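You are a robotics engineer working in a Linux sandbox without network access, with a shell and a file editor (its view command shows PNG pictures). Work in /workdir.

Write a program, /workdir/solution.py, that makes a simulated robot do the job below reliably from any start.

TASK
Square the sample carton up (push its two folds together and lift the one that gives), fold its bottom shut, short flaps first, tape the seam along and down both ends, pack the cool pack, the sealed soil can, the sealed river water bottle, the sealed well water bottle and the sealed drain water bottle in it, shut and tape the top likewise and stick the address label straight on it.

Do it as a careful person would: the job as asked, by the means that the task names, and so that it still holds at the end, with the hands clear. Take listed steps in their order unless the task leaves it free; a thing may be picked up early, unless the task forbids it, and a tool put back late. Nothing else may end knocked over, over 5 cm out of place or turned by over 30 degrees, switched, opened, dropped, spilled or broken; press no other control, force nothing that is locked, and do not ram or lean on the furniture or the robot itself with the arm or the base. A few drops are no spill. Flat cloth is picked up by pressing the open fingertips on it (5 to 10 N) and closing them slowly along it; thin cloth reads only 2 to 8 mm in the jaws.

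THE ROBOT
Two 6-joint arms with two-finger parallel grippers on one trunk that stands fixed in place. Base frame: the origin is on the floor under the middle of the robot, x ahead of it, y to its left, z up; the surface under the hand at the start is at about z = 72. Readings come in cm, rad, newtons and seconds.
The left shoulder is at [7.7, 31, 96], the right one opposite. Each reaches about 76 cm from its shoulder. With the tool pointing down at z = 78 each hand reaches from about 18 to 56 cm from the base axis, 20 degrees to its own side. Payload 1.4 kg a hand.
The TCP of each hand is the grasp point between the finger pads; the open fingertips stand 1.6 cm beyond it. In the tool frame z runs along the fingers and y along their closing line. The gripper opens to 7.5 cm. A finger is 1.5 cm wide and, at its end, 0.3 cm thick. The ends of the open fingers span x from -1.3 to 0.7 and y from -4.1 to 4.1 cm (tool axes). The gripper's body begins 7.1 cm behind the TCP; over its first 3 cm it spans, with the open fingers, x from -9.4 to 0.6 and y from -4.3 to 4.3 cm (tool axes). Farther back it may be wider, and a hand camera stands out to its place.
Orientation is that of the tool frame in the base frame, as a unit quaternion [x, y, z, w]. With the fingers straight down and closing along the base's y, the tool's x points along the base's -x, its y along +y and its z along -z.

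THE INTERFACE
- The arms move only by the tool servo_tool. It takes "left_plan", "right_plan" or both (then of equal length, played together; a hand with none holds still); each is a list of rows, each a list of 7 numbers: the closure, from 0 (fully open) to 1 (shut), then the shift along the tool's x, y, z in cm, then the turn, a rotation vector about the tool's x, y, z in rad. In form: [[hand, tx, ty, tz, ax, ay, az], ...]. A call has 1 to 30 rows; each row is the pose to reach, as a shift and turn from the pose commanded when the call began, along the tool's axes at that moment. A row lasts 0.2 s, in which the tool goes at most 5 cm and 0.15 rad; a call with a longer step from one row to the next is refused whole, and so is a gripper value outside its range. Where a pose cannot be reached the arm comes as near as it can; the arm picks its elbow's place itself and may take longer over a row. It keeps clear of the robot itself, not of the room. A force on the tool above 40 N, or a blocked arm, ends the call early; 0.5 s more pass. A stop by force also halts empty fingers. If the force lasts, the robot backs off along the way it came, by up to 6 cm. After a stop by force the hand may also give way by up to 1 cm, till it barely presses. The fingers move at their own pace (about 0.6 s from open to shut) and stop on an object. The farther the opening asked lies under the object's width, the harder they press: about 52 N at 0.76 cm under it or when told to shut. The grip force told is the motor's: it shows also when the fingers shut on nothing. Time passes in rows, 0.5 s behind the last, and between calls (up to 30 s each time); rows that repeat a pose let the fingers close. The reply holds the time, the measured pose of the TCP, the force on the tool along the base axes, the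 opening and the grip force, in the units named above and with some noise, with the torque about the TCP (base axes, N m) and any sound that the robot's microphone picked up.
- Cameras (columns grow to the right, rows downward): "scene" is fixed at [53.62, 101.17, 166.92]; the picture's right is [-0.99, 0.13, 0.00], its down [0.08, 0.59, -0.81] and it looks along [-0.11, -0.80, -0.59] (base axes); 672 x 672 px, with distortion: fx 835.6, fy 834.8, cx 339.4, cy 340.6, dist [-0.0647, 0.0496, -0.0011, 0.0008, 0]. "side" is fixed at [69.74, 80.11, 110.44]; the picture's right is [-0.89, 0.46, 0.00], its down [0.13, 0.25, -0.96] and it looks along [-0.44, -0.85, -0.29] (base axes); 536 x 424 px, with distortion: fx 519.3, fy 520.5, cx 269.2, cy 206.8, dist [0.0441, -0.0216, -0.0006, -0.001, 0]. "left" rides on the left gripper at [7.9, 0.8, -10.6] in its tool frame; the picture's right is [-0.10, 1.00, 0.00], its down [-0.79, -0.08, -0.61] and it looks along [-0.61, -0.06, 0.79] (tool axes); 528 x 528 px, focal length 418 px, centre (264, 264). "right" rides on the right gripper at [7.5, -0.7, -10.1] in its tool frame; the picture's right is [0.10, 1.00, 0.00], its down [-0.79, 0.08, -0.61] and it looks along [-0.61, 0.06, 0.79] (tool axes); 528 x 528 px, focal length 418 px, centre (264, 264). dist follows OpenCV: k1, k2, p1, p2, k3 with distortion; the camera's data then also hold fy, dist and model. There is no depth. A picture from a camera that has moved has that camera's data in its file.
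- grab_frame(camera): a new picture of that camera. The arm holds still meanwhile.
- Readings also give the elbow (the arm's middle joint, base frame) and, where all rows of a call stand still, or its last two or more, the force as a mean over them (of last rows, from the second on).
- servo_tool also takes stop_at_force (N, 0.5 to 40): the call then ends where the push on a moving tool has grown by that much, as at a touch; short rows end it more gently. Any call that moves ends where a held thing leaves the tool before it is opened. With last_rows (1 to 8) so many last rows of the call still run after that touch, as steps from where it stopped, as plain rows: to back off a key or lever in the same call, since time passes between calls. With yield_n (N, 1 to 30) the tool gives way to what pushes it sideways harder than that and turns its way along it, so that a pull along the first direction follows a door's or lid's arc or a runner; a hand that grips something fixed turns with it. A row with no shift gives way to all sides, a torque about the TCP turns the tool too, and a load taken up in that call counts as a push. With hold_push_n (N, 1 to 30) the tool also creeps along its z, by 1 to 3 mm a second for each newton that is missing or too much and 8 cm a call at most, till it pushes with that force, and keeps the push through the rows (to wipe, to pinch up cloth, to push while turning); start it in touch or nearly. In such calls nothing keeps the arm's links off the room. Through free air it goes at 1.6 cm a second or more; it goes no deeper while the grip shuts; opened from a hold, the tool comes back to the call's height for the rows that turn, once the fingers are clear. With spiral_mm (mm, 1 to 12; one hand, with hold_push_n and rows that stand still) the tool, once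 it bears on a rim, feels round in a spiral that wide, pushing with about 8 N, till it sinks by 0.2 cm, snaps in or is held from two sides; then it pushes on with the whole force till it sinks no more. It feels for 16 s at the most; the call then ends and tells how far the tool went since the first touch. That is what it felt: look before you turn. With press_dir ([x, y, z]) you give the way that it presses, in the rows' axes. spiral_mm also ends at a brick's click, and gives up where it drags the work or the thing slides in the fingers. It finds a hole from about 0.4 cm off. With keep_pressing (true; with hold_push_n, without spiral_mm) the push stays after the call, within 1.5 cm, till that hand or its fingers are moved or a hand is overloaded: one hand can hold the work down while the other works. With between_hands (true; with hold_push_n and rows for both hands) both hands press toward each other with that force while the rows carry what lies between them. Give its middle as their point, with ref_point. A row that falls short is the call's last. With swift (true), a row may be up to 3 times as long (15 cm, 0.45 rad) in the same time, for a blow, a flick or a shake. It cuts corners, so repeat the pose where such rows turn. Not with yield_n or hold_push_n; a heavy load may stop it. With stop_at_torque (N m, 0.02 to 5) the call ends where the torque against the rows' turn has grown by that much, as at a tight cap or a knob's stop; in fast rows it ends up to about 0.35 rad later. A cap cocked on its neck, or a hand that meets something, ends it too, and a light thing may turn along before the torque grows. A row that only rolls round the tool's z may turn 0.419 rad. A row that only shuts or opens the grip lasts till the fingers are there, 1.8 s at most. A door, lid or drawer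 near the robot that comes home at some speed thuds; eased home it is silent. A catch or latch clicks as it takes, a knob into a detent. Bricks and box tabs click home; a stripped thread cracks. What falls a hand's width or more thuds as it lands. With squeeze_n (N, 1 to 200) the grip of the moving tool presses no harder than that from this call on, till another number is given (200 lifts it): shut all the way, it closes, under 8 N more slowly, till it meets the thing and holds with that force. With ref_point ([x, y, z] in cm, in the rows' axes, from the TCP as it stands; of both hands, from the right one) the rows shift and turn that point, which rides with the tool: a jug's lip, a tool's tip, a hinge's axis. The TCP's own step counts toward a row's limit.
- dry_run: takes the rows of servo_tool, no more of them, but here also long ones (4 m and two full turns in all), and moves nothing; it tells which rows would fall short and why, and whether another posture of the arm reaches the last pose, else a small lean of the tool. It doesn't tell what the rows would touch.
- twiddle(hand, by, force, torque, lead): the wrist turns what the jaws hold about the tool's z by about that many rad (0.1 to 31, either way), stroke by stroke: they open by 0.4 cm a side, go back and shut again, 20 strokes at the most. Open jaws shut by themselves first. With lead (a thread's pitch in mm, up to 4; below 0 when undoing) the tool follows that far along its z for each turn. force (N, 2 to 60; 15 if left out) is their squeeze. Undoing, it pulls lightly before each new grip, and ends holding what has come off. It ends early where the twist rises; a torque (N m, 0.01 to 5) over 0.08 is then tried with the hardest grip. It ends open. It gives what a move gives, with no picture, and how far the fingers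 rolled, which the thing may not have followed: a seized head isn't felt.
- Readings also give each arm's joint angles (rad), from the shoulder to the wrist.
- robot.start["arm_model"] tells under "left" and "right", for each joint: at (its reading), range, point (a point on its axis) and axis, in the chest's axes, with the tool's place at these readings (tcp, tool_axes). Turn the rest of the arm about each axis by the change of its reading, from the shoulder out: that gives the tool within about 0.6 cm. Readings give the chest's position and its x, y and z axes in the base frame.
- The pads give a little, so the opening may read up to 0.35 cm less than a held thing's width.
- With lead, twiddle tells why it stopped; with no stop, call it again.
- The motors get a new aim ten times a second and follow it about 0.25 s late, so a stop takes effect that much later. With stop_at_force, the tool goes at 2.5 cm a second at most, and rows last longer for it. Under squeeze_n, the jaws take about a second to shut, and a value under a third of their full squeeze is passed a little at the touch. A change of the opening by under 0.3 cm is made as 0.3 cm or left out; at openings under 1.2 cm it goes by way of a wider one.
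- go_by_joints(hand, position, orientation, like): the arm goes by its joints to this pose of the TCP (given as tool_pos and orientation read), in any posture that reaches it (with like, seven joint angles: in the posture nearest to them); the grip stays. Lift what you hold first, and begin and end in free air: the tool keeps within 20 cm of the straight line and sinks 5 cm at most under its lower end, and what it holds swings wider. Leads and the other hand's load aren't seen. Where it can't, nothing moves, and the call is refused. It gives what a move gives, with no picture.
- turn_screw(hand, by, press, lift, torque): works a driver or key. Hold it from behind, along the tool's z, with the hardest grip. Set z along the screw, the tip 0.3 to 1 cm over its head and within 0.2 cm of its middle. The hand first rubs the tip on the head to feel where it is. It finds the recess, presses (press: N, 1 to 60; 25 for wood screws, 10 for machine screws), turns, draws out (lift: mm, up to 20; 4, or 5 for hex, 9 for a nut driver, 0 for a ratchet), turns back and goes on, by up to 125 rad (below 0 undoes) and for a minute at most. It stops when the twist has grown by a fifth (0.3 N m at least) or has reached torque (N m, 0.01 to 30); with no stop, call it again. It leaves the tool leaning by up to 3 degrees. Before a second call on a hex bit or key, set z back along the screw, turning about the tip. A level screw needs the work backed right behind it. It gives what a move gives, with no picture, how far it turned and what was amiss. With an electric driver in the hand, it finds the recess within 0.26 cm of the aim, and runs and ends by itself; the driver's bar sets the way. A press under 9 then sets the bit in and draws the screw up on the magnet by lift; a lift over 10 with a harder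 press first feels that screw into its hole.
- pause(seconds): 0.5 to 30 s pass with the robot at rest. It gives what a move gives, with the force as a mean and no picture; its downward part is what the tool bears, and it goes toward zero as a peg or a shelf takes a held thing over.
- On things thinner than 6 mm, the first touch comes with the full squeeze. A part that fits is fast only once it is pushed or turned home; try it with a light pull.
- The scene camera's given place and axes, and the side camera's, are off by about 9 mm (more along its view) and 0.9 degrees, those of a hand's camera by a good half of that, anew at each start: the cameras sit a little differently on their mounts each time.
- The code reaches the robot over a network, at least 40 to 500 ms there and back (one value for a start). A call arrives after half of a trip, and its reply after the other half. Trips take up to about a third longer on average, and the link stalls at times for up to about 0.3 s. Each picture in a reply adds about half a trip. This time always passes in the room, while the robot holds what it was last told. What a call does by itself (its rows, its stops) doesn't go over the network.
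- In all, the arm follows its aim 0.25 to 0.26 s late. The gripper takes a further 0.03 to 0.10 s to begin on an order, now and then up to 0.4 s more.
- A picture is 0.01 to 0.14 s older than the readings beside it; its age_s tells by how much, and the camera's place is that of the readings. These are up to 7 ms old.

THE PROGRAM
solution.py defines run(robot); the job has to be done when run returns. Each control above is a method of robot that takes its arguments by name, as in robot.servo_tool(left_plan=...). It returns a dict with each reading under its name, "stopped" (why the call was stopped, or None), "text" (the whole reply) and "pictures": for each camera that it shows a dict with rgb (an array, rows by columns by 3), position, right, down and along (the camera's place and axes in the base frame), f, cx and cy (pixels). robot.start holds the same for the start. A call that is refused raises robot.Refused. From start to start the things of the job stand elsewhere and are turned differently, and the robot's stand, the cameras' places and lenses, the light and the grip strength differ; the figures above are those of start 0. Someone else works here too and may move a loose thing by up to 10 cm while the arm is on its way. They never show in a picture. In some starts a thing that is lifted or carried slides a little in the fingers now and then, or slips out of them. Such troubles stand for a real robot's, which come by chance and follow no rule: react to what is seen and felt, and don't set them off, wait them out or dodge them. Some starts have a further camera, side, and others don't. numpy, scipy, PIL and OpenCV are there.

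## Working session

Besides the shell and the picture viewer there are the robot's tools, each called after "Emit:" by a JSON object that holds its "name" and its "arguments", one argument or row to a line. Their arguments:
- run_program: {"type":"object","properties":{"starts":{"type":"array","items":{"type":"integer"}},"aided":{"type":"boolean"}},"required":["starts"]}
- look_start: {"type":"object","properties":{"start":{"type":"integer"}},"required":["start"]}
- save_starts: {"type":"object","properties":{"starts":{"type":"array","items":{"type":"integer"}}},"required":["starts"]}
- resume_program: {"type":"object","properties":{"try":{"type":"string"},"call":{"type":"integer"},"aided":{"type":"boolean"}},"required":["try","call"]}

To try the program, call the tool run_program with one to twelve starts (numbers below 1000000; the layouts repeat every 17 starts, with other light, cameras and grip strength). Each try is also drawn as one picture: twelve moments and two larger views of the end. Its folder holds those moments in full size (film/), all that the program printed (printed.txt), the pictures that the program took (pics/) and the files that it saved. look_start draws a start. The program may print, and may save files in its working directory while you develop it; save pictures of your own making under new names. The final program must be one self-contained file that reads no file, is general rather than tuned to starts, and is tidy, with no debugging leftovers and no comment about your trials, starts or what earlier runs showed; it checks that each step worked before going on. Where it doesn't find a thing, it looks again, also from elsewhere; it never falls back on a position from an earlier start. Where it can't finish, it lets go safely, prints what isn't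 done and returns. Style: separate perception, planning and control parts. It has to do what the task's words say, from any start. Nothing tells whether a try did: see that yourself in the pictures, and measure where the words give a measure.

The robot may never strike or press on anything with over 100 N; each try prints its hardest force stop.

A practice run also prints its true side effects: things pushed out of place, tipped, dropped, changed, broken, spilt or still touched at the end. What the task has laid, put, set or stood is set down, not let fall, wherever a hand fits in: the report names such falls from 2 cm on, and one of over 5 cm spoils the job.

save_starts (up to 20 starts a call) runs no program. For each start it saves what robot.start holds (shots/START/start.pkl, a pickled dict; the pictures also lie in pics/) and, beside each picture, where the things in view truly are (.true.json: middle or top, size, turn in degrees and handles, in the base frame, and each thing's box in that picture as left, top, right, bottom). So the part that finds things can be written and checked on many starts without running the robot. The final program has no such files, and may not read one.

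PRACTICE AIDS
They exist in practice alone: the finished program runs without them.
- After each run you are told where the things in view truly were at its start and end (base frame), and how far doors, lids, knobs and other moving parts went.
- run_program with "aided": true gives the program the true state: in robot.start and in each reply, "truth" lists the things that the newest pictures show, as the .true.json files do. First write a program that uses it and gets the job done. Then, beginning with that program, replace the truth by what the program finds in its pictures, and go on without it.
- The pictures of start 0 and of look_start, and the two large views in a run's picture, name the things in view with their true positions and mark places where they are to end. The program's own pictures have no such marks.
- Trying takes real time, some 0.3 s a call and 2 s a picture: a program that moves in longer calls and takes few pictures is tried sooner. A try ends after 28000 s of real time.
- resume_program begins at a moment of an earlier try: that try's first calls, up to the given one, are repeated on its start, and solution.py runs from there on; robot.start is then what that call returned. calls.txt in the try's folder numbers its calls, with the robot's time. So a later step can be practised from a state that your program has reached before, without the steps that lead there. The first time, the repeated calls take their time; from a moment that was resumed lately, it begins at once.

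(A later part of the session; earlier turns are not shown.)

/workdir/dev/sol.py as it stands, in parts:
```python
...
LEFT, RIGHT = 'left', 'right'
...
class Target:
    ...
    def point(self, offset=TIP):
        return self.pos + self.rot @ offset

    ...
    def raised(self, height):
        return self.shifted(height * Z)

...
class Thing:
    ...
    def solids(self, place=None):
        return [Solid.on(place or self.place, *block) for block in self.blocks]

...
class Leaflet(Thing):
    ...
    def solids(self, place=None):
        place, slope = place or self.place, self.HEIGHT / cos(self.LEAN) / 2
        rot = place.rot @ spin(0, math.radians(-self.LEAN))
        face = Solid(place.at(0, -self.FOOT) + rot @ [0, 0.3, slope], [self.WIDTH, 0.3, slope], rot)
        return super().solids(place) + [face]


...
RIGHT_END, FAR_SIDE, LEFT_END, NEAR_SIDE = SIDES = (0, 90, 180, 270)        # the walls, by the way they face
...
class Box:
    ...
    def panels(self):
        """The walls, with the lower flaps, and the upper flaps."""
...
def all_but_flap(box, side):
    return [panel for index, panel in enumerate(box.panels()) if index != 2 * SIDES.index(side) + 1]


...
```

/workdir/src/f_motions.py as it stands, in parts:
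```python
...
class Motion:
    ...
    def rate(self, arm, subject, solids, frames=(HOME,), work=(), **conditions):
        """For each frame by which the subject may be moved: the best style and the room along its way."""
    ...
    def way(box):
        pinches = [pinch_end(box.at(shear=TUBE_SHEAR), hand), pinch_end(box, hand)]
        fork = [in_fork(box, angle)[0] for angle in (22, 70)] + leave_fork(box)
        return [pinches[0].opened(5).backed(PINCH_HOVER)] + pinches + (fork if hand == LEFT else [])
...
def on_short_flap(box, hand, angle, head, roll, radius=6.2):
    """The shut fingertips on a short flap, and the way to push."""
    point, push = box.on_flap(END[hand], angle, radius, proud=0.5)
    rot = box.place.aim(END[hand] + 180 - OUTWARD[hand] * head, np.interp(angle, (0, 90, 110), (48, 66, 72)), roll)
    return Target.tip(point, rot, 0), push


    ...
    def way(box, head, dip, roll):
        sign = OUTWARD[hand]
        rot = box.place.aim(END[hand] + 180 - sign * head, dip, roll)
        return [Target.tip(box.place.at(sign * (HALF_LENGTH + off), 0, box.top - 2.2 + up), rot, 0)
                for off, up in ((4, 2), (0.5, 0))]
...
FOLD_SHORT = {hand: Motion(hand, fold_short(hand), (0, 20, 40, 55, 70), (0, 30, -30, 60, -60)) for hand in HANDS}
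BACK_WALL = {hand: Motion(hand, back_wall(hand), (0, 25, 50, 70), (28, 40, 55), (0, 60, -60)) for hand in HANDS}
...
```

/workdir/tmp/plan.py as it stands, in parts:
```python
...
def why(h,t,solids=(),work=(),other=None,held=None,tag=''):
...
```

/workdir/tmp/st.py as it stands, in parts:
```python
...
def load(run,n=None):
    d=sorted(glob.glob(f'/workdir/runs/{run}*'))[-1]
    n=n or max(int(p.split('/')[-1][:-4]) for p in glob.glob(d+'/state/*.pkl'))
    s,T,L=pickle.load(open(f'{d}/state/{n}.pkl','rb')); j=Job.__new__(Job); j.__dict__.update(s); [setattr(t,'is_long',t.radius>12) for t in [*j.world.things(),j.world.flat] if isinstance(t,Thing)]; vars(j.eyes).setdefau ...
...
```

```bash
cd /workdir; sed -n 136,205p src/f_motions.py; dev/show travel approach ease room_left; cat > tmp/k4.py <<'EOF'
from st import *
j,T=load('136_start58',550); w=j.world; box=w.carton; print(box.numbers,j.work.numbers); solids=w.solids(box)
for h,m,wk in ((LEFT,BACK_WALL[LEFT],box.panels()),(RIGHT,FOLD_SHORT[RIGHT],all_but_flap(box,RIGHT_END))):
    (st,),(room,)=m.rate(j.arms[h],box,solids,work=wk); print(h,st,room)
    for t in m.way(box,*st): why(h,t,solids,wk)
rest=box.angles[RIGHT_END]; t=on_short_flap(box,RIGHT,rest-22,*st)[0].raised(8); why(RIGHT,t,solids,wk); print(t.point(),w.gun.place.numbers)
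EOF
cd tmp; python3 k4.py
```

```text
# Folding. The subject is the standing box.

END = {LEFT: LEFT_END, RIGHT: RIGHT_END}
OUTWARD = {LEFT: -1, RIGHT: 1}
TUBE_SHEAR = 52                          # about where the squared tube comes to rest when it is let go
PINCH_HOVER = 5.5


def pinch_end(box, hand):
    """A short flap between the fingers. The two hands stand askew, so that a push squares the tube."""
    place, sign = box.place, OUTWARD[hand]
    point = place.at(sign * HALF_LENGTH, 0, box.top + 5.4) + (2 * sign + 1.5) * heading(place.yaw + box.shear)
    return Target.tip(point, place.aim(box.shear, 54), 0)


def in_fork(box, angle):
    """The left hand's outer finger on its short flap, whose edge stays between the fingers, and the way to push."""
    point, push = box.on_flap(LEFT_END, angle, 6.1, 0.5, 0.2)
    gap, tilt = np.interp(angle, (10, 22, 34, 46), (0, 2.5, 3.5, 3.8)), np.interp(angle, (22, 70), (0, 15))
    return Target.tip(point, turn(box.place.v, -tilt) @ box.place.aim(90, 55), gap, finger(1, gap)), push


def leave_fork(box):
    return [in_fork(box, angle)[0].opened(3.8).raised(up) for angle, up in ((45, 0.5), (30, 7))]


def hold_square(hand):
    def way(box):
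        pinches = [pinch_end(box.at(shear=TUBE_SHEAR), hand), pinch_end(box, hand)]
        fork = [in_fork(box, angle)[0] for angle in (22, 70)] + leave_fork(box)
        return [pinches[0].opened(5).backed(PINCH_HOVER)] + pinches + (fork if hand == LEFT else [])
    return way


def on_short_flap(box, hand, angle, head, roll, radius=6.2):
    """The shut fingertips on a short flap, and the way to push."""
    point, push = box.on_flap(END[hand], angle, radius, proud=0.5)
    rot = box.place.aim(END[hand] + 180 - OUTWARD[hand] * head, np.interp(angle, (0, 90, 110), (48, 66, 72)), roll)
    return Target.tip(point, rot, 0), push


def fold_short(hand):
    return lambda box, head, roll: [on_short_flap(box, hand, angle, head, roll)[0] for angle in (-20, 45, 108)]


def back_wall(hand):
    def way(box, head, dip, roll):
        sign = OUTWARD[hand]
        rot = box.place.aim(END[hand] + 180 - sign * head, dip, roll)
        return [Target.tip(box.place.at(sign * (HALF_LENGTH + off), 0, box.top - 2.2 + up), rot, 0)
                for off, up in ((4, 2), (0.5, 0))]
    return way


HOLD_SQUARE = {hand: Motion(hand, hold_square(hand)) for hand in HANDS}
FOLD_SHORT = {hand: Motion(hand, fold_short(hand), (0, 20, 40, 55, 70), (0, 30, -30, 60, -60)) for hand in HANDS}
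BACK_WALL = {hand: Motion(hand, back_wall(hand), (0, 25, 50, 70), (28, 40, 55), (0, 60, -60)) for hand in HANDS}

SKI = np.array([-4.95, 0, -1.2])         # the middle of the fingers' slanted edge


def ski(box, head, lean):
    """The fingers' slanted edge comes down across both short flaps, out of the first long flap's way."""
    rot, (first, _) = turn(box.place.u, lean) @ box.place.aim(head, 90 + 31.6), long_folds(box)
    return [Target.tip(box.place.at(0, -2.6 * sin(first), box.top + height), rot, 0, SKI) for height in (10, -0.7)]


def on_long_flap(box, side, angle, dip=10, inward=2.5):
    """The hand that pinches a long flap at its left end and turns with it."""
# e_planning.py
def room_left(arm, q, gap, solids, other=None, held=(), work=()):
    """How much room (cm) an arm has in these postures; only the fingertips may touch the table.
    `other` holds the other arm's spheres, `held` those of a load in the tool frame; `work` is a bar to the arm alone.
    """
    spheres = arm.spheres(q, gap)
    room = [trunk_clearance(spheres) - 1.5, clearance(spheres, RADII, solids),
            clearance(spheres[..., len(HAND):, :], RADII[len(HAND):], work) + 2,
            ((spheres[..., PAST_TIP, 2] - RADII[PAST_TIP] - TABLE_Z) / TAPER).min(-1)]
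    if other is not None:
        room.append(separation(spheres, WIDE_RADII, *other))
    if len(held):
        pos, rot = arm.pose(q)
        load = pos[..., None, :] + held[:, :3] @ np.swapaxes(rot, -1, -2)
        links = slice(len(HAND) + 4, None)
        room += [clearance(load, held[:, 3], [*solids, *TRUNK, *SHOULDERS]),
                 (load[..., 2] - held[:, 3] - TABLE_Z).min(-1),
                 separation(load, held[:, 3], spheres[..., links, :], RADII[links])]
        if other is not None:
            room.append(separation(load, held[:, 3], *other))
    return np.min(room, 0)
# e_planning.py
def ease(arm, pos, rot, gap, solids, **conditions):
    """Like room_left, for poses of the tool; nearness to the joints' limits counts as lack of room."""
    q, leeway = arm.solve(pos, rot)
    room, gap = np.array(20 * leeway), np.broadcast_to(gap, leeway.shape).ravel()
    able = np.flatnonzero(leeway > 0)
    for batch in np.array_split(able, 1 + len(able) // 800) if len(able) else ():
        room.flat[batch] = np.minimum(room.flat[batch],
                                      room_left(arm, q.reshape(-1, 6)[batch], gap[batch], solids, **conditions))
    return room
# j_worker.py
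    def travel(self, hand, goal, gap=None, without=()):
        """Take a hand round all obstacles to a target or a posture."""
        hands, arm, exact = self.hands, self.arms[hand], isinstance(goal, Target)
        if exact:
            gap = goal.gap
            goal, leeway = arm.solve(goal.pos, goal.rot)
            if leeway < -0.06:
                raise Setback('a pose is out of reach')
        now = hands.targets[hand]
        gap = now.gap if gap is None else gap
        solids, other, widest = self.world.solids(*without), hands.spheres(OTHER[hand]), max(gap, hands.gap(hand))
        route = plan_route(arm, arm.solve(now.pos, now.rot)[0], goal,
                           lambda q: room_left(arm, q, widest, solids, other=other, held=hands.loads[hand].spheres))
        hands.follow(hand, route, gap, 0.6 if hands.loads[hand].weight else 1.0)
        if not exact:
            hands.anchor(hand)
        if exact:
            hands.settle(hand)
# j_worker.py
    def approach(self, **targets):
        """Bring hands to their targets; an arm that stands in the way is parked first."""
        for hand, target in targets.items():
            arm = self.arms[hand]
            there = arm.spheres(arm.solve(target.pos, target.rot)[0], target.gap)
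            if separation(there, WIDE_RADII, *self.hands.spheres(OTHER[hand])) < (8 if hand in list(targets)[:1] else 1):
                self.park(OTHER[hand])
            self.travel(hand, target)
[ 40.2  -9.4 -60.8  92.4  -0.   -0.5  48.    1. ] [ 40. -10. -60.]
left (0, 40, 60) 3.3076001956276615
     {'ik': 2.9} [ 44.   7. 156. -31.  77. -71.]
     {'work7@[-8.4  1.5 -5.2]': 1.8} [ 46.  18. 149. -36.  79. -69.]
right (20, 0) 3.5320753301685897
     {} [  -1.   40.   75.   74.   49. -103.]
     {} [ 11.  30.  90.  59.  57. -87.]
     {'work2@[-7.8 -3.  -7.6]': 2.0} [ 21.  34.  96.  46.  72. -78.]
     {'ik': -1.5} [  -1.   40.   57.   92.   49. -104.]
[ 47.3 -22.1  95.5] [ 44.4 -35.5  44.3]
```

```bash
cd /workdir; sed -n 1,227p src/c_control.py | sed -n 60,227p
```

```text
        target = self.targets[hand]
        return target.wrench + self.loads[hand].wrench(target.rot)

    def joints(self, hand):
        q = self.read_joints(hand)
        return q + self.arms[hand].bending(q, self.wrench(hand), self.drag[hand])

    def pose(self, hand):
        """Where the hand truly is."""
        return Target(*self.arms[hand].pose(self.joints(hand)), self.gap(hand))

    def gap(self, hand):
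        return float(self.reading[hand + '_finger_gap'])

    def lag(self, hand, offset=TIP):
        """How far a point of the tool has stayed off its target."""
        return self.pose(hand).point(offset) - self.targets[hand].point(offset)

    def spheres(self, hand):
        """Centres and radii that cover an arm and its load."""
        pose, held = self.pose(hand), self.loads[hand].spheres
        centres = self.arms[hand].spheres(self.joints(hand), self.gap(hand))
        return np.vstack([centres, pose.pos + held[:, :3] @ pose.rot.T]), np.r_[WIDE_RADII, held[:, 3]]

    def heard(self, word):
        return word in self.sounds

    # ---- moves

    def adopt(self, hand):
        """Take the present pose as the hand's target."""
        pose = self.pose(hand)
        self.targets[hand] = Target(pose.pos, pose.rot, self.targets[hand].gap)

    def anchor(self, hand):
        """In free air: rows are relative, so after a stop the command is given once as an absolute pose."""
        if hand in self.adrift:
            pos, rot = self.command[hand]
            with suppress(Setback):
                self.call('go_by_joints', hand=hand, position=pos.tolist(), like=list(self.reading[hand + '_joint angles']),
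                          orientation=Rotation.from_matrix(rot).as_quat().tolist())
                self.adrift.remove(hand)

    def move(self, speed=2.0, turn_rate=7.0, ramp=1.0, rest=1, options=None, **ways):
        """Go straight through each hand's way points, the hands in step.

        speed, turn_rate and ramp bound the cm, degrees and newtons of change in one row.
        """
        ways = {hand: way if isinstance(way, list) else [way] for hand, way in ways.items()}
        now = {hand: self.targets[hand] for hand in ways}
        paths = {hand: [] for hand in ways}
        for index in range(max(map(len, ways.values()))):
            ahead, rows = {}, 1
            for hand, way in ways.items():
                a, b = now[hand], way[min(index, len(way) - 1)]
                ahead[hand] = b if b.gap is not None else b.opened(a.gap)
                rows = max(rows, norm(b.pos - a.pos) / speed, norm(b.wrench[:3] - a.wrench[:3]) / ramp,
                           math.degrees(norm(to_rotvec(a.rot.T @ b.rot))) / turn_rate)
            rows = math.ceil(rows - 1e-6)
            for hand in ways:
                paths[hand] += [now[hand].toward(ahead[hand], (row + 1) / rows) for row in range(rows)]
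            now = ahead
        self.play({hand: path + path[-1:] * rest for hand, path in paths.items()}, options)

    def follow(self, hand, postures, gap, pace=1.0):
        """Go through postures, straight in joint space."""
        arm, path, self.droop[hand] = self.arms[hand], [], np.zeros(6)
        for a, b in zip(postures, postures[1:]):
            line = arm.pose(np.linspace(a, b, 8))[0]
            rows = math.ceil(max(np.abs(b - a).max() / 0.11, norm(np.diff(line, axis=0)).sum() / 3.5, 1) / pace)
            path += [Target(*arm.pose(a + (b - a) * min(1, row / rows)), gap) for row in range(1, rows + 2)]
        self.play({hand: path + path[-1:]})

    def grip(self, hand, gap, rest=2, **options):
        self.play({hand: [self.targets[hand].opened(gap)] * (1 + rest)}, options)

    def bear_down(self, hand, force):
        """Press down where the hand is, but not so hard that the robot takes the arm's giving for a jam."""
        arm, target = self.arms[hand], self.targets[hand].slack()
        q = arm.solve(target.pos, target.rot)[0]
        give = norm(arm.pose(q + arm.torques(q, target.pushing(-Z).wrench) / STIFFNESS)[0] - target.pos)
        for share in (1, 0.85, 0.7):
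            with suppress(Stopped):
                return self.move(**{hand: target.pushing(-share * min(force, 9.6 / give) * Z)})
        raise Setback('the hand cannot bear down')

    def relax(self, *hands):
        """Let the hands' push fade."""
        self.move(**{hand: self.targets[hand].slack() for hand in hands})

    def settle(self, *hands, within=0.5):
        """In free air: learn how far the joints rest off their targets and make up for it."""
        off = [hand for hand in hands if norm(self.lag(hand)) > within]
        for hand in off:
            target = self.targets[hand]
            error = self.arms[hand].solve(target.pos, target.rot)[0] - self.joints(hand)
            error[np.abs(error) < 0.004] = 0
            self.droop[hand] = np.clip(self.droop[hand] + 0.85 * error, -0.035, 0.035)
            self.drag[hand] = np.where(error, np.sign(error), self.drag[hand])
        if off:
            self.move(**{hand: self.targets[hand] for hand in off})

    def descend(self, hand, *way):
        """Come down to a target that lies close over something hard."""
        self.move(1.2, **{hand: [*way[:-1], way[-1].raised(1.4)]})
        self.settle(hand, within=0.4)
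        self.move(CREEP, **{hand: way[-1]})

    def skim(self, hand, start, way):
        """Go a level way in short steps, keeping the height closely, till something holds the hand back."""
        trim = 0.0
        for distance in np.arange(0, norm(way), 0.6):
            self.move(CREEP, **{hand: start.shifted(distance * unit(way) + trim * Z)})
            if self.lag(hand) @ unit(way) < -0.7:
                return
            trim -= 0.7 * (self.lag(hand)[2] + trim)
        raise Setback('nothing was felt')

    def commands(self, hand, path):
        """The poses to ask for so that the soft arm comes to the path's targets."""
        arm, path = self.arms[hand], [self.targets[hand]] + path
        rots = np.array([target.rot for target in path])
        q, leeway = arm.solve(np.array([target.pos for target in path]), rots)
        if leeway.min() < min(leeway[0], 0) - 0.15:
            raise Setback('a way is out of reach')
        wrench = np.array([target.wrench for target in path]) + self.loads[hand].wrench(rots)
        drags = [self.drag[hand]]
        for step in np.diff(q, axis=0):
            drags.append(np.clip(drags[-1] + step / math.radians(0.4), -1, 1))
        self.drag[hand], drags = drags[-1], np.array(drags)
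        q += arm.torques(q, wrench) / STIFFNESS + STICTION * drags + self.droop[hand] - arm.bending(q, wrench, drags)
        return list(zip(*arm.pose(np.clip(q[1:], JOINT_LOW + 0.01, JOINT_HIGH - 0.01))))

    def play(self, paths, options=None):
        """Send each hand's targets as rows; a row is split where its command would step too far."""
        wanted = {hand: self.commands(hand, path) for hand, path in paths.items()}
        now, rows = {hand: self.command[hand] for hand in paths}, []
        for index in range(len(next(iter(paths.values())))):
            steps = {hand: (wanted[hand][index][0] - pos, to_rotvec(rot.T @ wanted[hand][index][1]))
                     for hand, (pos, rot) in now.items()}
            parts = math.ceil(max(1, *(max(norm(shift) / self.ROW_SHIFT, norm(twist) / self.ROW_TURN)
                                       for shift, twist in steps.values())))
            for share in np.arange(1, parts + 1) / parts:
                rows.append({hand: (pos + share * steps[hand][0], rot @ from_rotvec(share * steps[hand][1]),
                                    paths[hand][index]) for hand, (pos, rot) in now.items()})
            now = {hand: wanted[hand][index] for hand in paths}
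        for first in range(0, len(rows), self.CALL_ROWS):
            self.send(rows[first:first + self.CALL_ROWS], options or {})

    def send(self, rows, options):
        plans = {}
        for hand in rows[0]:
            origin, axes = self.command[hand]
            plans[hand + '_plan'] = [
                [float(np.clip(1 - target.gap / FULL_GAP, 0, 1)), *((pos - origin) @ axes).tolist(),
                 *to_rotvec(axes.T @ rot).tolist()] for pos, rot, target in (row[hand] for row in rows)]
        reply = self.call('servo_tool', **plans, **options)
        for hand, (pos, rot, target) in rows[-1].items():
            self.command[hand], self.targets[hand] = (pos, rot), target
        trouble = reply['stopped'] or next((key for key in reply if 'out of reach' in key), None)
        if trouble:
            for hand in HANDS if reply['stopped'] else rows[-1]:
                self.command[hand] = self.read_pose(hand)
                self.adopt(hand)
                self.adrift.add(hand)
            raise Stopped(trouble)
```

```bash
cd /workdir; dev/show withdraw park plan_route; dev/lq 136_start62 400 200 | grep -B12 -A3 "out of reach" | head -30; grep -n "def solve" -A32 src/b_robot.py
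```

```text
# e_planning.py
def plan_route(arm, start, goal, room, wanted=3.0):
    """Postures from start to goal between which `room` (a function of postures) stays ample."""
    ends = np.array([start, goal])
    end_room = np.minimum(room(ends), wanted) - 0.4
    def slack(q):
        away = (np.abs(q[..., None, :] - ends) * JOINT_SWEEP).max(-1)
        outward = arm.chain(q)[0][..., 4, :] - arm.base
        radial = (outward * heading(np.degrees(arm.sign * q[..., 0]))).sum(-1)
        return np.minimum(room(q) - np.minimum(wanted, (end_room + 0.1 * away).min(-1)), radial - 5)
    def free(a, b):
        line = np.linspace(a, b, 3 + int(norm((b - a) * JOINT_SWEEP) / 1.5))
        return slack(line[::6]).min() > 0 and slack(line).min() > 0
    if free(start, goal):
        return [start, goal]
    nodes = [ends]
    for pos, rot in zip(*arm.pose(ends)):
        shifts = grid((0, 4, 9, 16), (0, 4, 9, 16))[1:] @ [Z, -rot[:, 2]]
        q, leeway = arm.solve(pos + shifts, rot)
        nodes.append(q[leeway > 0.02])
    for spread in (0.15, 0.3, 0.6):
        nodes.append(start + RANDOM.uniform(-0.2, 1.2, (90, 1)) * (goal - start) + RANDOM.normal(0, spread, (90, 6))
                     - spread * np.array([0, 0.8, 0.3, 0, 0, 0]))
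    nodes = np.vstack(nodes)
    nodes = nodes[((slack(nodes) > 0) & (arm.leeway(nodes) > 0.05)) | (np.arange(len(nodes)) < 2)]
    cost, checked = norm((nodes[:, None] - nodes) * JOINT_SWEEP) + 6, set()
    cost[0, 1] = cost[1, 0] = np.inf
    for _ in range(700):
        before = dijkstra(cost, indices=1, return_predecessors=True)[1]
        if before[0] < 0:
            break
        route = [0]
        while route[-1] != 1:
            route.append(before[route[-1]])
        for a, b in zip(route, route[1:]):
            if (a, b) not in checked and not free(nodes[a], nodes[b]):
                cost[a, b] = cost[b, a] = np.inf
                break
            checked.add((a, b))
        else:
            return list(nodes[route])
    if wanted > 1.6:
        return plan_route(arm, start, goal, room, wanted / 2)
    raise Setback('no free way for the arm')
# j_worker.py
    def park(self, *hands):
        for hand in hands:
            if np.abs(self.hands.joints(hand) - PARKED).max() > 0.1:
                self.travel(hand, PARKED)
# j_worker.py
    def withdraw(self, hand):
        """Open a pinch and draw the hand back from whatever it touches; a load is only lifted clear."""
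        hands, arm, loaded = self.hands, self.arms[hand], self.hands.loads[hand].weight
        if not loaded:
            with suppress(Stopped):
                hands.grip(hand, min(FULL_GAP, max(hands.targets[hand].gap, hands.gap(hand) + 1.6)))
        solids = self.world.solids(*[self.world.gun] * (loaded > 1), *self.world.items * (loaded > 0))
        for back, up in ((0 if loaded else 4.5, 0), (0, 6), (0, 6), (0, 6)):
            if room_left(arm, hands.joints(hand), hands.gap(hand), solids, held=hands.loads[hand].spheres) > 2.5:
                return
            goal = hands.targets[hand].backed(back).raised(up)
            if ease(arm, goal.pos[None], goal.rot[None], goal.gap, [], other=hands.spheres(OTHER[hand]))[0] > -1:
                with suppress(Setback):
                    hands.move(1.0, **{hand: goal})
#182 square_up:2787 R 39,-13,87 e-0.3,0.6,-0.2 a1 g0.0 F-1,3,-3 
   T [38.1, -7.7, 72.7] yaw -75 tilt 3 | Bw=60 Lw=120 Rw=120
   T [38.1, -6.5, 72.2] yaw -73 tilt 0 | Lw=47 Rw=47
#184 square_up:2790 L 33,9,84 e-0.3,0.0,-0.1 a0 g0.0 | R 45,-37,91 e-0.0,0.1,-0.2 a0 g0.0 
   T [38.1, -6.5, 72.2] yaw -73 tilt 0 | Bw=133
   box  [ 37.   -6.8 -73.2  48.9   1.4   3.1   1.1   2.5] err [-1.1 -0.3 -0.2  1.9  1.4  3.1  1.1  2.5] (np.float64(0.8315789473684211), 2)
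   off tape [-2.  -0.6  0.3]
== checkpoint 187 3 square the carton up  cpu=2 t=392
   T [39.5, -9.5, 79.1] yaw -56 tilt 34 | Bb=-2 Bw=126 Lw=54
   T [39.5, -7.4, 80.2] yaw -62 tilt 33 | Bb=-4
   T [27.1, -8.7, 87.1] yaw -73 tilt 81 | Bb=2
   T [28.0, -5.1, 85.1] yaw -95 tilt 90 |
Setback while trying to stand it up: a way is out of reach
#198 let_go:3411 L 40,-14,97 e-0.2,-0.1,0.3 a1 g2.0 | R 37,-51,111 e-0.2,-0.2,-0.1 a0 g7.5 
   T [28.0, -5.1, 85.1] yaw -95 tilt 90 | Rw=54
   box  [ 33.5 -10.7 -95.7  53.5   0.3   1.3  -0.5 -19.4] err [ -0.7  -0.3  -0.7  -1.    0.3  -0.2  -0.5 -19.4] (np.float64(0.6375321336760925), 2)
--
#324 roll:3110 R 53,-20,105 e0.2,-0.2,-0.2 a1 g2.2 F-4,5,0 | roller 13.0,2.5,-4.9 
#325 roll:3110 R 53,-20,105 e0.2,-0.1,-0.2 a1 g2.2 F-4,5,0 | roller 13.0,2.3,-4.9 
#326 roll:3110 R 50,-24,105 e0.1,0.1,-0.5 a1 g2.2 | roller 14.0,-2.3,-5.2 
#327 roll:3110 R 49,-23,105 e-0.1,-0.2,-0.3 a1 g2.2 F-4,5,0 | roller 12.9,-2.5,-5.0 
#328 roll:3110 R 50,-23,105 e-0.2,-0.2,-0.4 a1 g2.2 F-4,5,0 | roller 12.9,-2.4,-5.1 
Setback while trying to tape the bottom: the tape does not take
#330 let_go:3411 L 38,-8,91 e0.1,-0.5,0.3 a1 g5.6 | R 50,-23,105 e-0.1,-0.2,-0.4 a1 g2.2 | roller 12.9,-2.4,-5.1 
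   T [35.8, -17.3, 85.1] yaw -52 tilt 90 | Bb=86 Fb=85
#331 withdraw:2397 R 50,-23,105 e-0.1,-0.2,-0.4 a1 g2.2 | roller 12.9,-2.4,-5.1 
#332 withdraw:2397 R 50,-23,111 e0.1,-0.1,-0.5 a1 g2.2 | roller 13.1,-2.0,0.8 
#333 withdraw:2397 R 50,-23,117 e0.1,0.0,-0.4 a1 g2.2 | roller 13.0,-1.9,6.9 
#334 withdraw:2397 R 50,-23,123 e0.2,-0.0,-0.1 a1 g2.2 | roller 13.2,-1.8,13.2 
#335 withdraw:2389 L 38,-8,91 e0.5,-0.9,1.5 a3 g7.2 STOP left hand out of reach, approached as far as the arm can left hand out of reach, approached as far as the arm can: row 1 (row 1: the arm can't 
68:    def solve(self, pos, rot):
69-        """Joint angles for a pose, and how far (rad) they keep from the arm's limits."""
70-        d = pos - rot @ TCP - self.base
71-        yaw = np.arctan2(d[..., 1], d[..., 0])
72-        out = heading(np.degrees(yaw))
73-        x, y, z = (np.broadcast_to(rot[..., i], d.shape) for i in range(3))
74-        sideways = np.arcsin(np.clip((z * np.cross(Z, out)).sum(-1), -1, 1))
75-        dip = np.arctan2(-z[..., 2], (z * out).sum(-1))
76-        radial = np.hypot(d[..., 0], d[..., 1]) - 2 - WRIST * np.cos(dip)
77-        rise = d[..., 2] + WRIST * np.sin(dip)
78-        span, length = np.hypot(radial, rise), norm(FOREARM)
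79-        bend = np.arccos(np.clip((span ** 2 - UPPER_ARM ** 2 - length ** 2) / (2 * UPPER_ARM * length), -1, 1))
80-        lift = np.arctan2(radial, rise) - np.arctan2(length * np.sin(bend), UPPER_ARM + length * np.cos(bend))
81-        elbow = bend + math.atan2(FOREARM[2], FOREARM[0])
82-        up = out * np.sin(dip)[..., None] + Z * np.cos(dip)[..., None]
83-        roll = np.arctan2((y * up).sum(-1), -(x * up).sum(-1))
84-        pitch = wrap(dip - lift - elbow + math.pi / 2, 2 * math.pi)
85-        q = np.stack([self.sign * yaw, lift, elbow, pitch, math.pi / 2 - self.sign * sideways,
86-                      self.sign * roll], -1)
87-        return q, np.minimum(self.leeway(q), np.minimum(UPPER_ARM + length - span, norm(d[..., :2]) - 6) / 10)
88-
89-    def leeway(self, q):
90-        reading = q - self.offset
91-        return np.minimum(reading - JOINT_LOW, JOINT_HIGH - reading).min(-1)
92-
93-    def torques(self, q, wrench):
94-        """Joint torques (N m) that exert a wrench at the TCP."""
95-        points, axes, _, tool = self.chain(q)
96-        lever = ((points[..., 5, :] + tool @ TCP)[..., None, :] - points) / 100
97-        return (axes * (np.cross(lever, wrench[..., None, :3]) + wrench[..., None, 3:])).sum(-1)
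98-
99-    def weight_torques(self, q):
100-        """Joint torques (N m) that bear the arm's own weight."""
```

```bash
cd /workdir/dev; grep -n "def from_rotvec" -A3 ../src/a_geometry.py; ./show Target | head -60; sed -n '/^class Taper/,$p' ../src/n_tape.py | sed -n '/def roll/,$p'; grep -n "^class\|    def " ../src/n_tape.py
```

```text
79:def from_rotvec(v):
80-    return Rotation.from_rotvec(v).as_matrix()
81-
82-
# a_geometry.py
class Target:
    """A pose of the TCP with the finger gap (None: as it is) and the wrench to exert there."""
    def __init__(self, pos, rot, gap=None, wrench=np.zeros(6)):
        self.pos, self.rot, self.gap, self.wrench = np.array(pos, float), rot, gap, wrench
    @classmethod
    def tip(cls, point, rot, gap=None, offset=TIP):
        """The pose that brings a point of the tool, by default the fingertips, to `point`."""
        return cls(np.asarray(point, float) - rot @ offset, rot, gap)
    def point(self, offset=TIP):
        return self.pos + self.rot @ offset
    def shifted(self, shift):
        return Target(self.pos + shift, self.rot, self.gap, self.wrench)
    def raised(self, height):
        return self.shifted(height * Z)
    def backed(self, distance):
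        return self.shifted(-distance * self.rot[:, 2])
    def opened(self, gap):
        return Target(self.pos, self.rot, gap, self.wrench)
    def slack(self):
        return Target(self.pos, self.rot, self.gap)
    def pushing(self, force, moment=ZERO, at=TIP):
        """The same pose, exerting `force` at a point of the tool and `moment` (N m)."""
        return Target(self.pos, self.rot, self.gap, np.r_[force, np.cross(self.rot @ at / 100, force) + moment])
    def carried(self, source, goal):
        """This pose after what it holds has gone from one place to another."""
        change = goal.rot @ source.rot.T
        wrench = np.r_[change @ self.wrench[:3], change @ self.wrench[3:]]
        return Target(goal.world(source.local(self.pos)), change @ self.rot, self.gap, wrench)
    def toward(self, other, share):
        rot = self.rot @ from_rotvec(share * to_rotvec(self.rot.T @ other.rot))
        return Target(self.pos + share * (other.pos - self.pos), rot, self.gap + share * (other.gap - self.gap),
                      self.wrench + share * (other.wrench - self.wrench))
    def roll(self, *stops, speed=0.45):
        """Lead the roller through (u, height, force) stops, steering it along its line. Returns its true u and height."""
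        hands, box = self.hands, self.world.carton
        hands.sounds = ''
        hands.move(speed, 2.5, right=[roller_at(box, *stop).shifted((self.line + self.steer) * box.place.v) for stop in stops])
        u, v, height = box.place.local(hands.pose(RIGHT).point(HELD_ROLLER)) - box.top * Z
        off = np.hypot(u - stops[-1][0], height - stops[-1][1])
        if abs(v - self.line) > 3 or off > 4.5:
            raise Setback('the roller has left the seam')
        self.steer += (0.7 if off < 2 else 0.3) * (self.line - v)
        if hands.heard('rip'):
            self.heard_at = np.array([u, height])
        return u, height

    def seek(self, first, *stops):
        """The tape takes only close to the seam: go over some stops again, further aside each time, till it is heard."""
        line = self.line
        for aside in (1.1, -1.1, 2.2, -2.2):
            self.line = line + aside
            self.roll(first)
            self.heard_at = None
            for stop in stops:
                reached = self.roll(stop)
            if self.heard_at is not None:
                return reached
        raise Setback('the tape does not take')

    def lay(self, stops):
        """Roll the strip on through stops, listening to it. Returns the roller's last u and height."""
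        for index, stop in enumerate(stops):
            reached = self.roll(stop)
            if index > 1 and norm(reached - self.heard_at) > self.SILENCE:
                reached = self.seek(*stops[max(0, index - 3):index + 1])
            if self.hands.heard('snap'):
                raise Setback('the tape has torn')
        return reached

    def roll_up_right_end(self):
        """Start the strip on the right wall and bring it over the edge. Returns the roller's place on the top."""
        push, self.line, self.steer, self.heard_at = -self.WALL_FORCE * X, 0.0, 0.0, None
        off, on = (ROLLER_U + 1, -TAPE_DOWN, ZERO), (ROLLER_U, -TAPE_DOWN, push)
        self.roll(off)
        wall, _ = self.roll((ROLLER_U, -TAPE_DOWN, ZERO), on, speed=CREEP)
        if abs(wall - ROLLER_U) > 2:
            raise Setback('the carton gave way to the roller')
        if self.heard_at is None:
            self.seek(off, on, on)
        self.lay([(wall, height, push) for height in np.linspace(-TAPE_DOWN + 0.4, -1, 3)])
        self.roll((wall, -0.2, push / 2))
        for height in np.arange(0.8, 3.5, 0.5):
            if self.roll((wall, height, push / 2.5))[0] < wall - 1.5:
                return self.roll((wall - 2.2, height, ZERO), (wall - 2.2, ROLLER_RADIUS, -self.TOP_FORCE * Z))
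        raise Setback('the roller did not get over the edge')

    def roll_down_left_end(self, top):
        """Bring the strip over the left edge and down the wall, and tip the gun till its blade cuts."""
        push, level = self.WALL_FORCE * X, top - ROLLER_RADIUS
        for u in np.arange(-END_U + 1, -END_U - 4, -0.6):
            if self.roll((u, top, -self.WALL_FORCE * Z))[1] < top - 0.7:
                break
        self.roll((-ROLLER_U - 0.4, level - 2.3, ZERO))
        wall, _ = self.roll((-ROLLER_U, level - 2.3, push), speed=CREEP)
        if self.hands.heard('snap'):
            raise Setback('the tape has torn')
        wall, _ = self.lay([(wall, level - depth, push) for depth in np.linspace(2, TAPE_DOWN - 0.4, 3)])
        end, sounds = level - TAPE_DOWN, ''
        for lean in np.arange(END_LEAN, CUT_LEAN - 7, -4):
            self.roll((wall, end, push, lean))
            sounds += self.hands.sounds
            if sounds.rfind('snap') > sounds.rfind('rip'):
                return self.roll((wall, end, ZERO, lean), (wall - 3, end, ZERO, lean), speed=1)
        raise Setback('the tape was not cut')

    def tape_seam(self):
        """With the flaps held shut: run the tape up the right end, along the seam and down the left end."""
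        hands, box, press = self.hands, self.world.carton, -self.TOP_FORCE * Z
        holder = hands.targets[LEFT].slack()
        above, pin = self.way(PIN_DOWN, box, other=taping_spheres(self.arms[RIGHT], box))
        self.travel(RIGHT, roller_at(box, ROLLER_U + 4, -TAPE_DOWN), without=(self.world.gun,))
        edge, top = self.roll_up_right_end()
        self.lay([(u, top, press - 0.7 * X) for u in np.linspace(edge - 1, HANDOVER_U, 5)])
        self.roll((HANDOVER_U, top, 1.3 * press))
        hands.move(1.2, left=[holder, holder.raised(4), above, pin.raised(1.5)])
        hands.move(CREEP, left=[pin, pin.pushing(-3 * Z)])
        if hands.lag(LEFT)[2] < -1.2:
            raise Setback('the carton is not under the finger')
        hands.bear_down(LEFT, hold_force(box))
        _, top = self.lay([(u, top, press) for u in np.linspace(HANDOVER_U, -END_U + 2, 11)])
        self.roll_down_left_end(top)
        hands.move(1.2, left=[pin, above, above.raised(5)])
        self.park(LEFT)
        hands.move(1.5, right=hands.targets[RIGHT].raised(TAPE_DOWN + 5))

    def looks_shut(self, *hands):
        shut = self.world.carton = self.world.carton.at(angles=[90] * 4)
        box = self.find_box(2, 4, hands, or_else=shut.sprung())
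        if min(box.angles[FAR_SIDE], box.angles[NEAR_SIDE]) > 76:
            self.world.carton = box.at(angles=[90] * 4)
        return self.world.carton is not box

    def seal(self):
        """Shut the long flaps and tape them; then see that they stay shut by themselves."""
        if not self.taped:
            if not self.stage_gun():
                raise Setback('the tape gun cannot be taken')
            self.shut_longs()
            if not self.looks_shut(RIGHT):
                raise Setback('a long flap has slipped from under the fingers')
            self.take_gun()
            self.tape_seam()
            self.taped = True
            self.lay_gun()
        self.park(*HANDS)
        shut, self.taped = self.looks_shut(*HANDS), False
        if not shut:
            raise Setback('the tape does not hold')
3:class Taper(Folder):
13:    def grasp_gun(self, hold):
24:    def release_gun(self, hold, place):
29:    def shift_gun(self, lattice, merits):
41:    def stage_gun(self):
57:    def return_gun(self):
68:    def take_gun(self):
73:    def holds_gun(self):
76:    def lose_gun(self):
82:    def lay_gun(self):
92:    def roll(self, *stops, speed=0.45):
106:    def seek(self, first, *stops):
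119:    def lay(self, stops):
129:    def roll_up_right_end(self):
146:    def roll_down_left_end(self, top):
165:    def tape_seam(self):
185:    def looks_shut(self, *hands):
192:    def seal(self):
```

```bash
cd /workdir; grep -n "checkpoint 288" runs/136_start62/log.txt; awk '/checkpoint 288/{f=1} f' runs/136_start62/log.txt | cut -c1-170 | head -48
```

```text
292:== checkpoint 288 6 fold the long bottom flaps  cpu=1 t=606
== checkpoint 288 6 fold the long bottom flaps  cpu=1 t=606
#291 look_at:2424 R 3,-52,101 e0.1,-0.1,0.1 a0 g7.5 
   find tape gun [ -5.2 -52.5 338.1] err [-1.7 -0.2  0.1] [0.85, 0.52]
#293 approach:2382 L 43,-6,102 e-0.1,-0.0,-0.0 a1 g5.6 
#294 approach:2382 R 38,-19,101 e-0.1,-0.4,0.0 a0 g0.0 
#298 shut_longs:3007 L 43,-6,97 e-0.0,0.1,-0.1 a1 g5.6 | R 38,-19,96 e-0.1,-0.1,-0.0 a0 g0.0 
#299 shut_longs:3008 L 38,-8,91 e0.3,-0.9,0.0 a2 g5.6 F-0,-0,-7 | R 42,-17,91 e-0.2,0.4,0.3 a0 g0.0 F0,0,-7 
   T [35.9, -17.6, 85.1] yaw -53 tilt 90 | Bb=90 Fb=90 Rb=90
#300 bear_down:769 L 38,-8,91 e0.4,-0.9,0.2 a2 g5.6 F0,0,-14 
#301 shut_longs:3013 R 42,-23,96 e-0.2,-0.1,-0.0 a0 g0.0 
#303 look_at:2424 R 32,-22,115 e-0.1,-0.0,-0.1 a0 g7.5 
   box  [ 41.4 -12.7 -52.7  88.5  89.9  90.1  90.1  89.8] err [-1.1  0.1  0.3 -0.3 -0.1 -0.2  0.1 -0.5] (np.float64(1.1010830324909748), 2)
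#305 grasp_gun:3029 R 21,-55,94 e0.0,0.1,-0.1 a0 g4.4 
#306 grasp_gun:3029 R -10,-52,79 e-0.1,-0.0,0.2 a0 g4.4 
#309 descend:790 R -11,-52,74 e0.2,0.0,0.1 a0 g4.4 
#310 descend:792 R -11,-52,73 e0.1,-0.0,0.7 a1 g4.4 
#311 grasp_gun:3033 R -11,-52,73 e-0.0,-0.4,0.6 a1 g2.2 
#312 take_gun:3085 R -11,-52,86 e0.1,-0.2,-0.0 a1 g2.2 | roller 17.8,-58.5,-2.2 
#313 tape_seam:3184 R 35,-56,114 e0.0,-0.0,-0.0 a0 g2.2 | roller 21.8,-23.3,9.0 
#314 tape_seam:3184 R 53,-25,105 e-0.0,0.1,-0.2 a1 g2.2 | roller 16.8,-0.1,-4.9 
#315 roll:3110 R 52,-23,105 e0.0,-0.1,-0.5 a1 g2.2 | roller 14.1,-0.3,-5.1 
#316 roll:3110 R 51,-22,105 e0.2,-0.2,-0.1 a1 g2.2 F-4,5,0 | roller 13.4,0.1,-4.8 
#317 roll:3110 R 53,-22,105 e-0.1,-0.1,-0.3 a1 g2.2 | roller 13.9,0.9,-5.0 
#318 roll:3110 R 52,-21,105 e0.0,-0.2,-0.2 a1 g2.2 F-4,5,0 | roller 13.1,1.2,-4.9 
   T [35.8, -17.3, 85.1] yaw -52 tilt 90 |
#319 roll:3110 R 52,-21,105 e0.0,-0.1,-0.2 a0 g2.2 F-4,5,0 | roller 13.0,1.2,-4.9 
#320 roll:3110 R 51,-23,105 e0.1,-0.1,-0.3 a1 g2.2 | roller 14.2,-1.2,-5.0 
#321 roll:3110 R 50,-22,105 e-0.0,-0.2,-0.4 a1 g2.2 F-4,5,0 | roller 13.1,-1.4,-5.1 
#322 roll:3110 R 50,-22,105 e-0.2,-0.3,-0.5 a1 g2.2 F-4,5,0 | roller 13.0,-1.3,-5.1 
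#323 roll:3110 R 54,-21,105 e-0.0,0.1,-0.3 a1 g2.2 | roller 13.8,2.6,-5.0 
#324 roll:3110 R 53,-20,105 e0.2,-0.2,-0.2 a1 g2.2 F-4,5,0 | roller 13.0,2.5,-4.9 
#325 roll:3110 R 53,-20,105 e0.2,-0.1,-0.2 a1 g2.2 F-4,5,0 | roller 13.0,2.3,-4.9 
#326 roll:3110 R 50,-24,105 e0.1,0.1,-0.5 a1 g2.2 | roller 14.0,-2.3,-5.2 
#327 roll:3110 R 49,-23,105 e-0.1,-0.2,-0.3 a1 g2.2 F-4,5,0 | roller 12.9,-2.5,-5.0 
#328 roll:3110 R 50,-23,105 e-0.2,-0.2,-0.4 a1 g2.2 F-4,5,0 | roller 12.9,-2.4,-5.1 
Setback while trying to tape the bottom: the tape does not take
#330 let_go:3411 L 38,-8,91 e0.1,-0.5,0.3 a1 g5.6 | R 50,-23,105 e-0.1,-0.2,-0.4 a1 g2.2 | roller 12.9,-2.4,-5.1 
   T [35.8, -17.3, 85.1] yaw -52 tilt 90 | Bb=86 Fb=85
#331 withdraw:2397 R 50,-23,105 e-0.1,-0.2,-0.4 a1 g2.2 | roller 12.9,-2.4,-5.1 
#332 withdraw:2397 R 50,-23,111 e0.1,-0.1,-0.5 a1 g2.2 | roller 13.1,-2.0,0.8 
#333 withdraw:2397 R 50,-23,117 e0.1,0.0,-0.4 a1 g2.2 | roller 13.0,-1.9,6.9 
#334 withdraw:2397 R 50,-23,123 e0.2,-0.0,-0.1 a1 g2.2 | roller 13.2,-1.8,13.2 
#335 withdraw:2389 L 38,-8,91 e0.5,-0.9,1.5 a3 g7.2 STOP left hand out of reach, approached as far as the arm can left hand out of reach, approached as far as the arm can
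   T [36.1, -17.6, 85.1] yaw -52 tilt 90 | Bb=74 Fb=69
#336 withdraw:2397 L 37,-7,96 e-0.5,0.6,-2.1 a1 g7.2 
   T [35.2, -16.4, 85.1] yaw -49 tilt 90 | Bb=60 Fb=56
#337 withdraw:2397 L 37,-7,102 e-0.8,1.0,-3.0 a1 g7.2 
   T [35.2, -16.4, 85.1] yaw -49 tilt 90 | Bb=53 Fb=53 Rb=88
```

```bash
cd /workdir; sed -n 1,91p src/n_tape.py; dev/show roller_at HELD_ROLLER; grep -n "^ROLLER_U\|^TAPE_DOWN\|^END_U\|^HELD_ROLLER\|TAPE_DOWN =" -A1 src/*.py; awk '/checkpoint 236/{f=1} f' runs/136_start65/log.txt | grep "roll:\|Setback\|find\|box \|grasp_gun:3033" | cut -c1-150 | head -34
```

```text
class Taper(Folder):
    """Handling the tape gun, and taping a seam."""

    WALL_FORCE, TOP_FORCE = 6.0, 7.5
    SILENCE = 2.7                        # tape that is being laid is heard at least once in so many cm
    line = steer = 0.0                   # where the roller is to run, across the seam, and the aim that keeps it there
    heard_at = None                      # where the roller was when the tape was last heard
    slippery = ()                        # the holds that the gun has slipped from
    taped = False                        # a whole strip is laid, and not yet inspected

    def grasp_gun(self, hold):
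        hands, gun = self.hands, self.world.gun
        self.travel(RIGHT, on_gun(gun.place, hold).raised(6.5))
        gun.place = self.confirm(gun, RIGHT)
        grip = on_gun(gun.place, hold)
        hands.descend(RIGHT, grip.raised(4), grip)
        hands.grip(RIGHT, 0)
        if abs(hold.gap - 2.2 - hands.gap(RIGHT)) > 0.5:
            raise Setback('the tape gun is not in the fingers')
        return grip.opened(0)

    def release_gun(self, hold, place):
        self.world.gun.place = place
        self.hands.grip(RIGHT, hold.gap)
        self.hands.move(1.5, right=on_gun(place, hold).raised(7))

    def shift_gun(self, lattice, merits):
        """Slide the gun, with one hold, toward the place of most merit."""
        hold, path = lattice.plan_shift(merits, self.slippery)
        self.slippery += (hold,)
        self.grasp_gun(hold)
        self.hands.move(0.8, 3, right=[on_gun(place, hold).opened(0) for place in path])
        self.hands.settle(RIGHT, within=0.4)
        if self.hands.gap(RIGHT) > hold.gap - 2.7:
            self.slippery = self.slippery[:-1]
        self.release_gun(hold, path[-1])
        self.find(self.world.gun, [RIGHT])

    def stage_gun(self):
        """Slide the gun to where the hand can take it as taping needs it. Returns whether it lies there."""
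        world, arm = self.world, self.arms[RIGHT]
        self.find(world.gun, [RIGHT])
        world.gun_home = world.gun_home or world.gun.place
        for shifts, least in enumerate((0.6, 0.3, 0, -0.3, -0.6)):
            ready = room_to_lift(arm, [world.gun.place], world.solids(world.gun))[0] > least
            if ready and (shifts or self.work or off_work([world.gun.place]) > 24):
                return True
            lattice = GunLattice(world, arm)
            merits = lattice.readiness()
            if merits.max() == -np.inf or shifts == 4:
                break
            self.shift_gun(lattice, merits)
        return False

    def return_gun(self):
        """Slide the gun back to its own place."""
        world = self.world
        self.find(world.gun, [RIGHT])
        for limit in (0.45, 0.65, 0.7, 0.75):
            if misplacement(world.gun.place, world.gun_home) > limit:
                lattice = GunLattice(world, self.arms[RIGHT])
                self.shift_gun(lattice, -3 * lattice.misplacement - 20 * np.maximum(0, lattice.misplacement - 0.45))
        if misplacement(world.gun.place, world.gun_home) > 0.9:
            raise Setback('the tape gun is not back in its place')

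    def take_gun(self):
        grip = self.grasp_gun(GUN_GRIP)
        self.hands.loads[RIGHT] = HELD_GUN
        self.hands.move(1.0, right=[grip.raised(height) for height in (0.5, 13)])

    def holds_gun(self):
        return self.hands.loads[RIGHT].weight == HELD_GUN.weight

    def lose_gun(self):
        """The gun has slipped out: expect it under the place where it was."""
        pose = self.hands.pose(RIGHT)
        self.world.gun.place = Place(*pose.point(in_hand(GUN_GRIP, ZERO))[:2], bearing((pose.rot @ GUN_GRIP.rot.T)[:, 0]))
        self.hands.loads[RIGHT] = Load()

    def lay_gun(self):
        hands, place = self.hands, self.world.gun.place
        grip = on_gun(place, GUN_GRIP).opened(0)
        self.travel(RIGHT, grip.raised(13), without=(self.world.gun,))
        hands.move(1.2, right=grip.raised(2.5))
        hands.move(CREEP, right=[grip, grip.raised(-0.3).pushing(-HELD_GUN.weight * Z, at=HELD_GUN.centre)])
        hands.loads[RIGHT] = Load()
        hands.targets[RIGHT] = hands.targets[RIGHT].slack()
        self.release_gun(GUN_GRIP, place)

# f_motions.py
def roller_at(box, u, height, force=ZERO, lean=None):
    """The hand when the roller's middle is here, over the seam; the handle leans the way it goes."""
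    if lean is None:
        lean = np.interp(u, (-9, HANDOVER_U), (np.interp(height, (-TAPE_DOWN, -1), (END_LEAN, EDGE_LEAN)), START_LEAN))
    axes = box.place.rot @ np.array([sin(lean) * X - cos(lean) * Z, cos(lean) * X + sin(lean) * Z, -Y]).T
    target = Target.tip(box.place.at(u, 0, box.top + height), axes @ GUN_GRIP.rot, 0, HELD_ROLLER)
    return target.pushing(box.place.rot @ force, at=HELD_ROLLER)
src/f_motions.py:272:TAPE_DOWN = 4.7
src/f_motions.py-273-START_LEAN, EDGE_LEAN, END_LEAN, CUT_LEAN = 10, 78, 54, 34
src/f_motions.py:274:END_U = HALF_LENGTH + BOARD / 2
src/f_motions.py:275:ROLLER_U = END_U + ROLLER_RADIUS
src/f_motions.py-276-HANDOVER_U = 3.5                         # from here on the tape holds the flaps
--
src/f_motions.py:283:HELD_ROLLER = in_hand(GUN_GRIP, ROLLER)
src/f_motions.py-284-HELD_GUN = Load(4.0, in_hand(GUN_GRIP, 2.5 * X), np.c_[in_hand(GUN_GRIP, GUN_SPHERES[:, :3]), GUN_SPHERES[:, 3]])
   find tape gun [ 11.5 -52.1 356.8] err [-0.8 -0.3 -1.2] [0.76, 0.53]
   box  [ 43.  -15.7 -54.5  88.4  89.9  90.7  90.   89.8] err [-1.   0.  -0.5 -0.4 -0.1  0.4  0.  -0.5] (np.float64(1.0574324324324325), 2)
#260 grasp_gun:3033 R 6,-54,73 e-0.1,-0.1,0.1 a1 g2.2 
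#264 roll:3110 R 53,-26,105 e-0.0,0.1,-0.5 a1 g2.2 | roller 13.7,-0.2,-5.1 
#265 roll:3110 R 52,-25,105 e0.1,-0.1,-0.3 a1 g2.2 F-3,5,0 | roller 13.1,0.1,-5.0 
#266 roll:3110 R 54,-25,105 e-0.0,0.0,-0.3 a1 g2.2 | roller 13.8,1.1,-5.0 
#267 roll:3110 R 53,-24,105 e0.1,-0.2,-0.2 a1 g2.2 F-3,5,0 | roller 13.0,1.1,-4.9 
#268 roll:3110 R 53,-24,105 e0.1,-0.2,-0.2 a1 g2.2 F-3,5,0 | roller 13.0,1.2,-4.9 
#269 roll:3110 R 52,-27,105 e0.0,-0.1,-0.5 a1 g2.2 | roller 14.0,-1.3,-5.2 
#270 roll:3110 R 52,-26,105 e-0.1,-0.3,-0.5 a1 g2.2 F-3,5,0 | roller 13.0,-1.4,-5.1 
#271 roll:3110 R 52,-26,105 e-0.2,-0.2,-0.5 a1 g2.2 F-3,5,0 | roller 12.9,-1.3,-5.2 
#272 roll:3110 R 55,-24,105 e-0.1,0.1,-0.2 a1 g2.2 | roller 13.7,2.5,-4.9 
#273 roll:3110 R 54,-24,105 e0.1,-0.1,-0.3 a1 g2.2 F-3,5,0 | roller 12.9,2.3,-5.0 
#274 roll:3110 R 54,-24,105 e0.2,-0.1,-0.4 a1 g2.2 F-3,5,0 | roller 12.9,2.3,-5.0 
#275 roll:3110 R 51,-27,105 e-0.2,0.1,-0.7 a1 g2.2 | roller 13.5,-2.4,-5.4 
#276 roll:3110 R 51,-26,105 e-0.1,-0.2,-0.6 a1 g2.2 F-3,5,0 | roller 12.9,-2.4,-5.2 
#277 roll:3110 R 51,-26,105 e-0.1,-0.2,-0.6 a2 g2.2 F-3,5,0 | roller 12.9,-2.3,-5.3 
Setback while trying to tape the bottom: the tape does not take
   box  [ 41.7 -13.5 -50.9  89.3  83.8  52.4  89.6  54.1] err [-1.1 -0.4 -0.9  0.8 -4.7 -0.5  1.1  1.1] (np.float64(0.9651741293532339), 2)
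   find tape gun [ 12.4 -51.8 356.9] err [-1.  -0.3 -1.1] [0.72, 0.58]
   box  [ 41.8 -13.1 -50.8  89.1  89.7  89.6  89.9  89.5] err [-0.9 -0.1 -0.8  1.1 -0.3 -0.7 -0.1 -0.8] (np.float64(1.1121794871794872), 2)
#324 grasp_gun:3033 R 8,-54,73 e-0.1,0.0,0.0 a0 g2.2 
#328 roll:3110 R 52,-23,105 e0.0,0.0,-0.5 a1 g2.2 | roller 13.8,-0.1,-5.1 
#329 roll:3110 R 52,-22,105 e0.0,-0.2,-0.3 a1 g2.2 F-4,5,0 | roller 13.1,-0.2,-5.0  heard: rip
#330 roll:3110 R 52,-22,105 e-0.1,-0.2,-0.7 a1 g2.2 F-4,5,0 | roller 13.0,-0.3,-4.9 
#331 roll:3110 R 52,-22,107 e-0.0,-0.3,-1.0 a2 g2.2 F-4,5,0 | roller 13.0,-0.2,-3.6  heard: rip
#332 roll:3110 R 52,-22,109 e0.0,-0.2,-1.0 a2 g2.2 F-4,5,0 | roller 12.9,-0.0,-1.9 
#333 roll:3110 R 52,-22,109 e0.1,-0.3,-0.8 a2 g2.2 F-2,2,0 | roller 13.0,0.2,-0.9 
#334 roll:3110 R 52,-22,110 e0.1,-0.0,-0.5 a1 g2.2 F-2,2,0 | roller 12.8,0.4,0.3 
#335 roll:3110 R 52,-22,111 e-0.3,0.7,-0.1 a2 g2.2 F-2,2,0 | roller 11.9,0.5,1.2 
#336 roll:3110 R 52,-22,111 e-0.8,1.3,-0.5 a5 g2.2 F-2,2,0 | roller 10.3,-0.1,1.4 
#337 roll:3110 R 50,-20,111 e-0.0,0.1,0.2 a1 g2.2 F0,0,-8 | roller 10.7,-0.0,1.4  heard: rip
#338 roll:3110 R 50,-19,111 e0.2,-0.2,0.0 a0 g2.2 F-0,1,-8 | roller 10.0,-0.0,1.4 
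#339 roll:3110 R 49,-18,111 e0.1,-0.2,0.0 a0 g2.2 F-0,1,-8 | roller 8.4,-0.1,1.4  heard: rip
```

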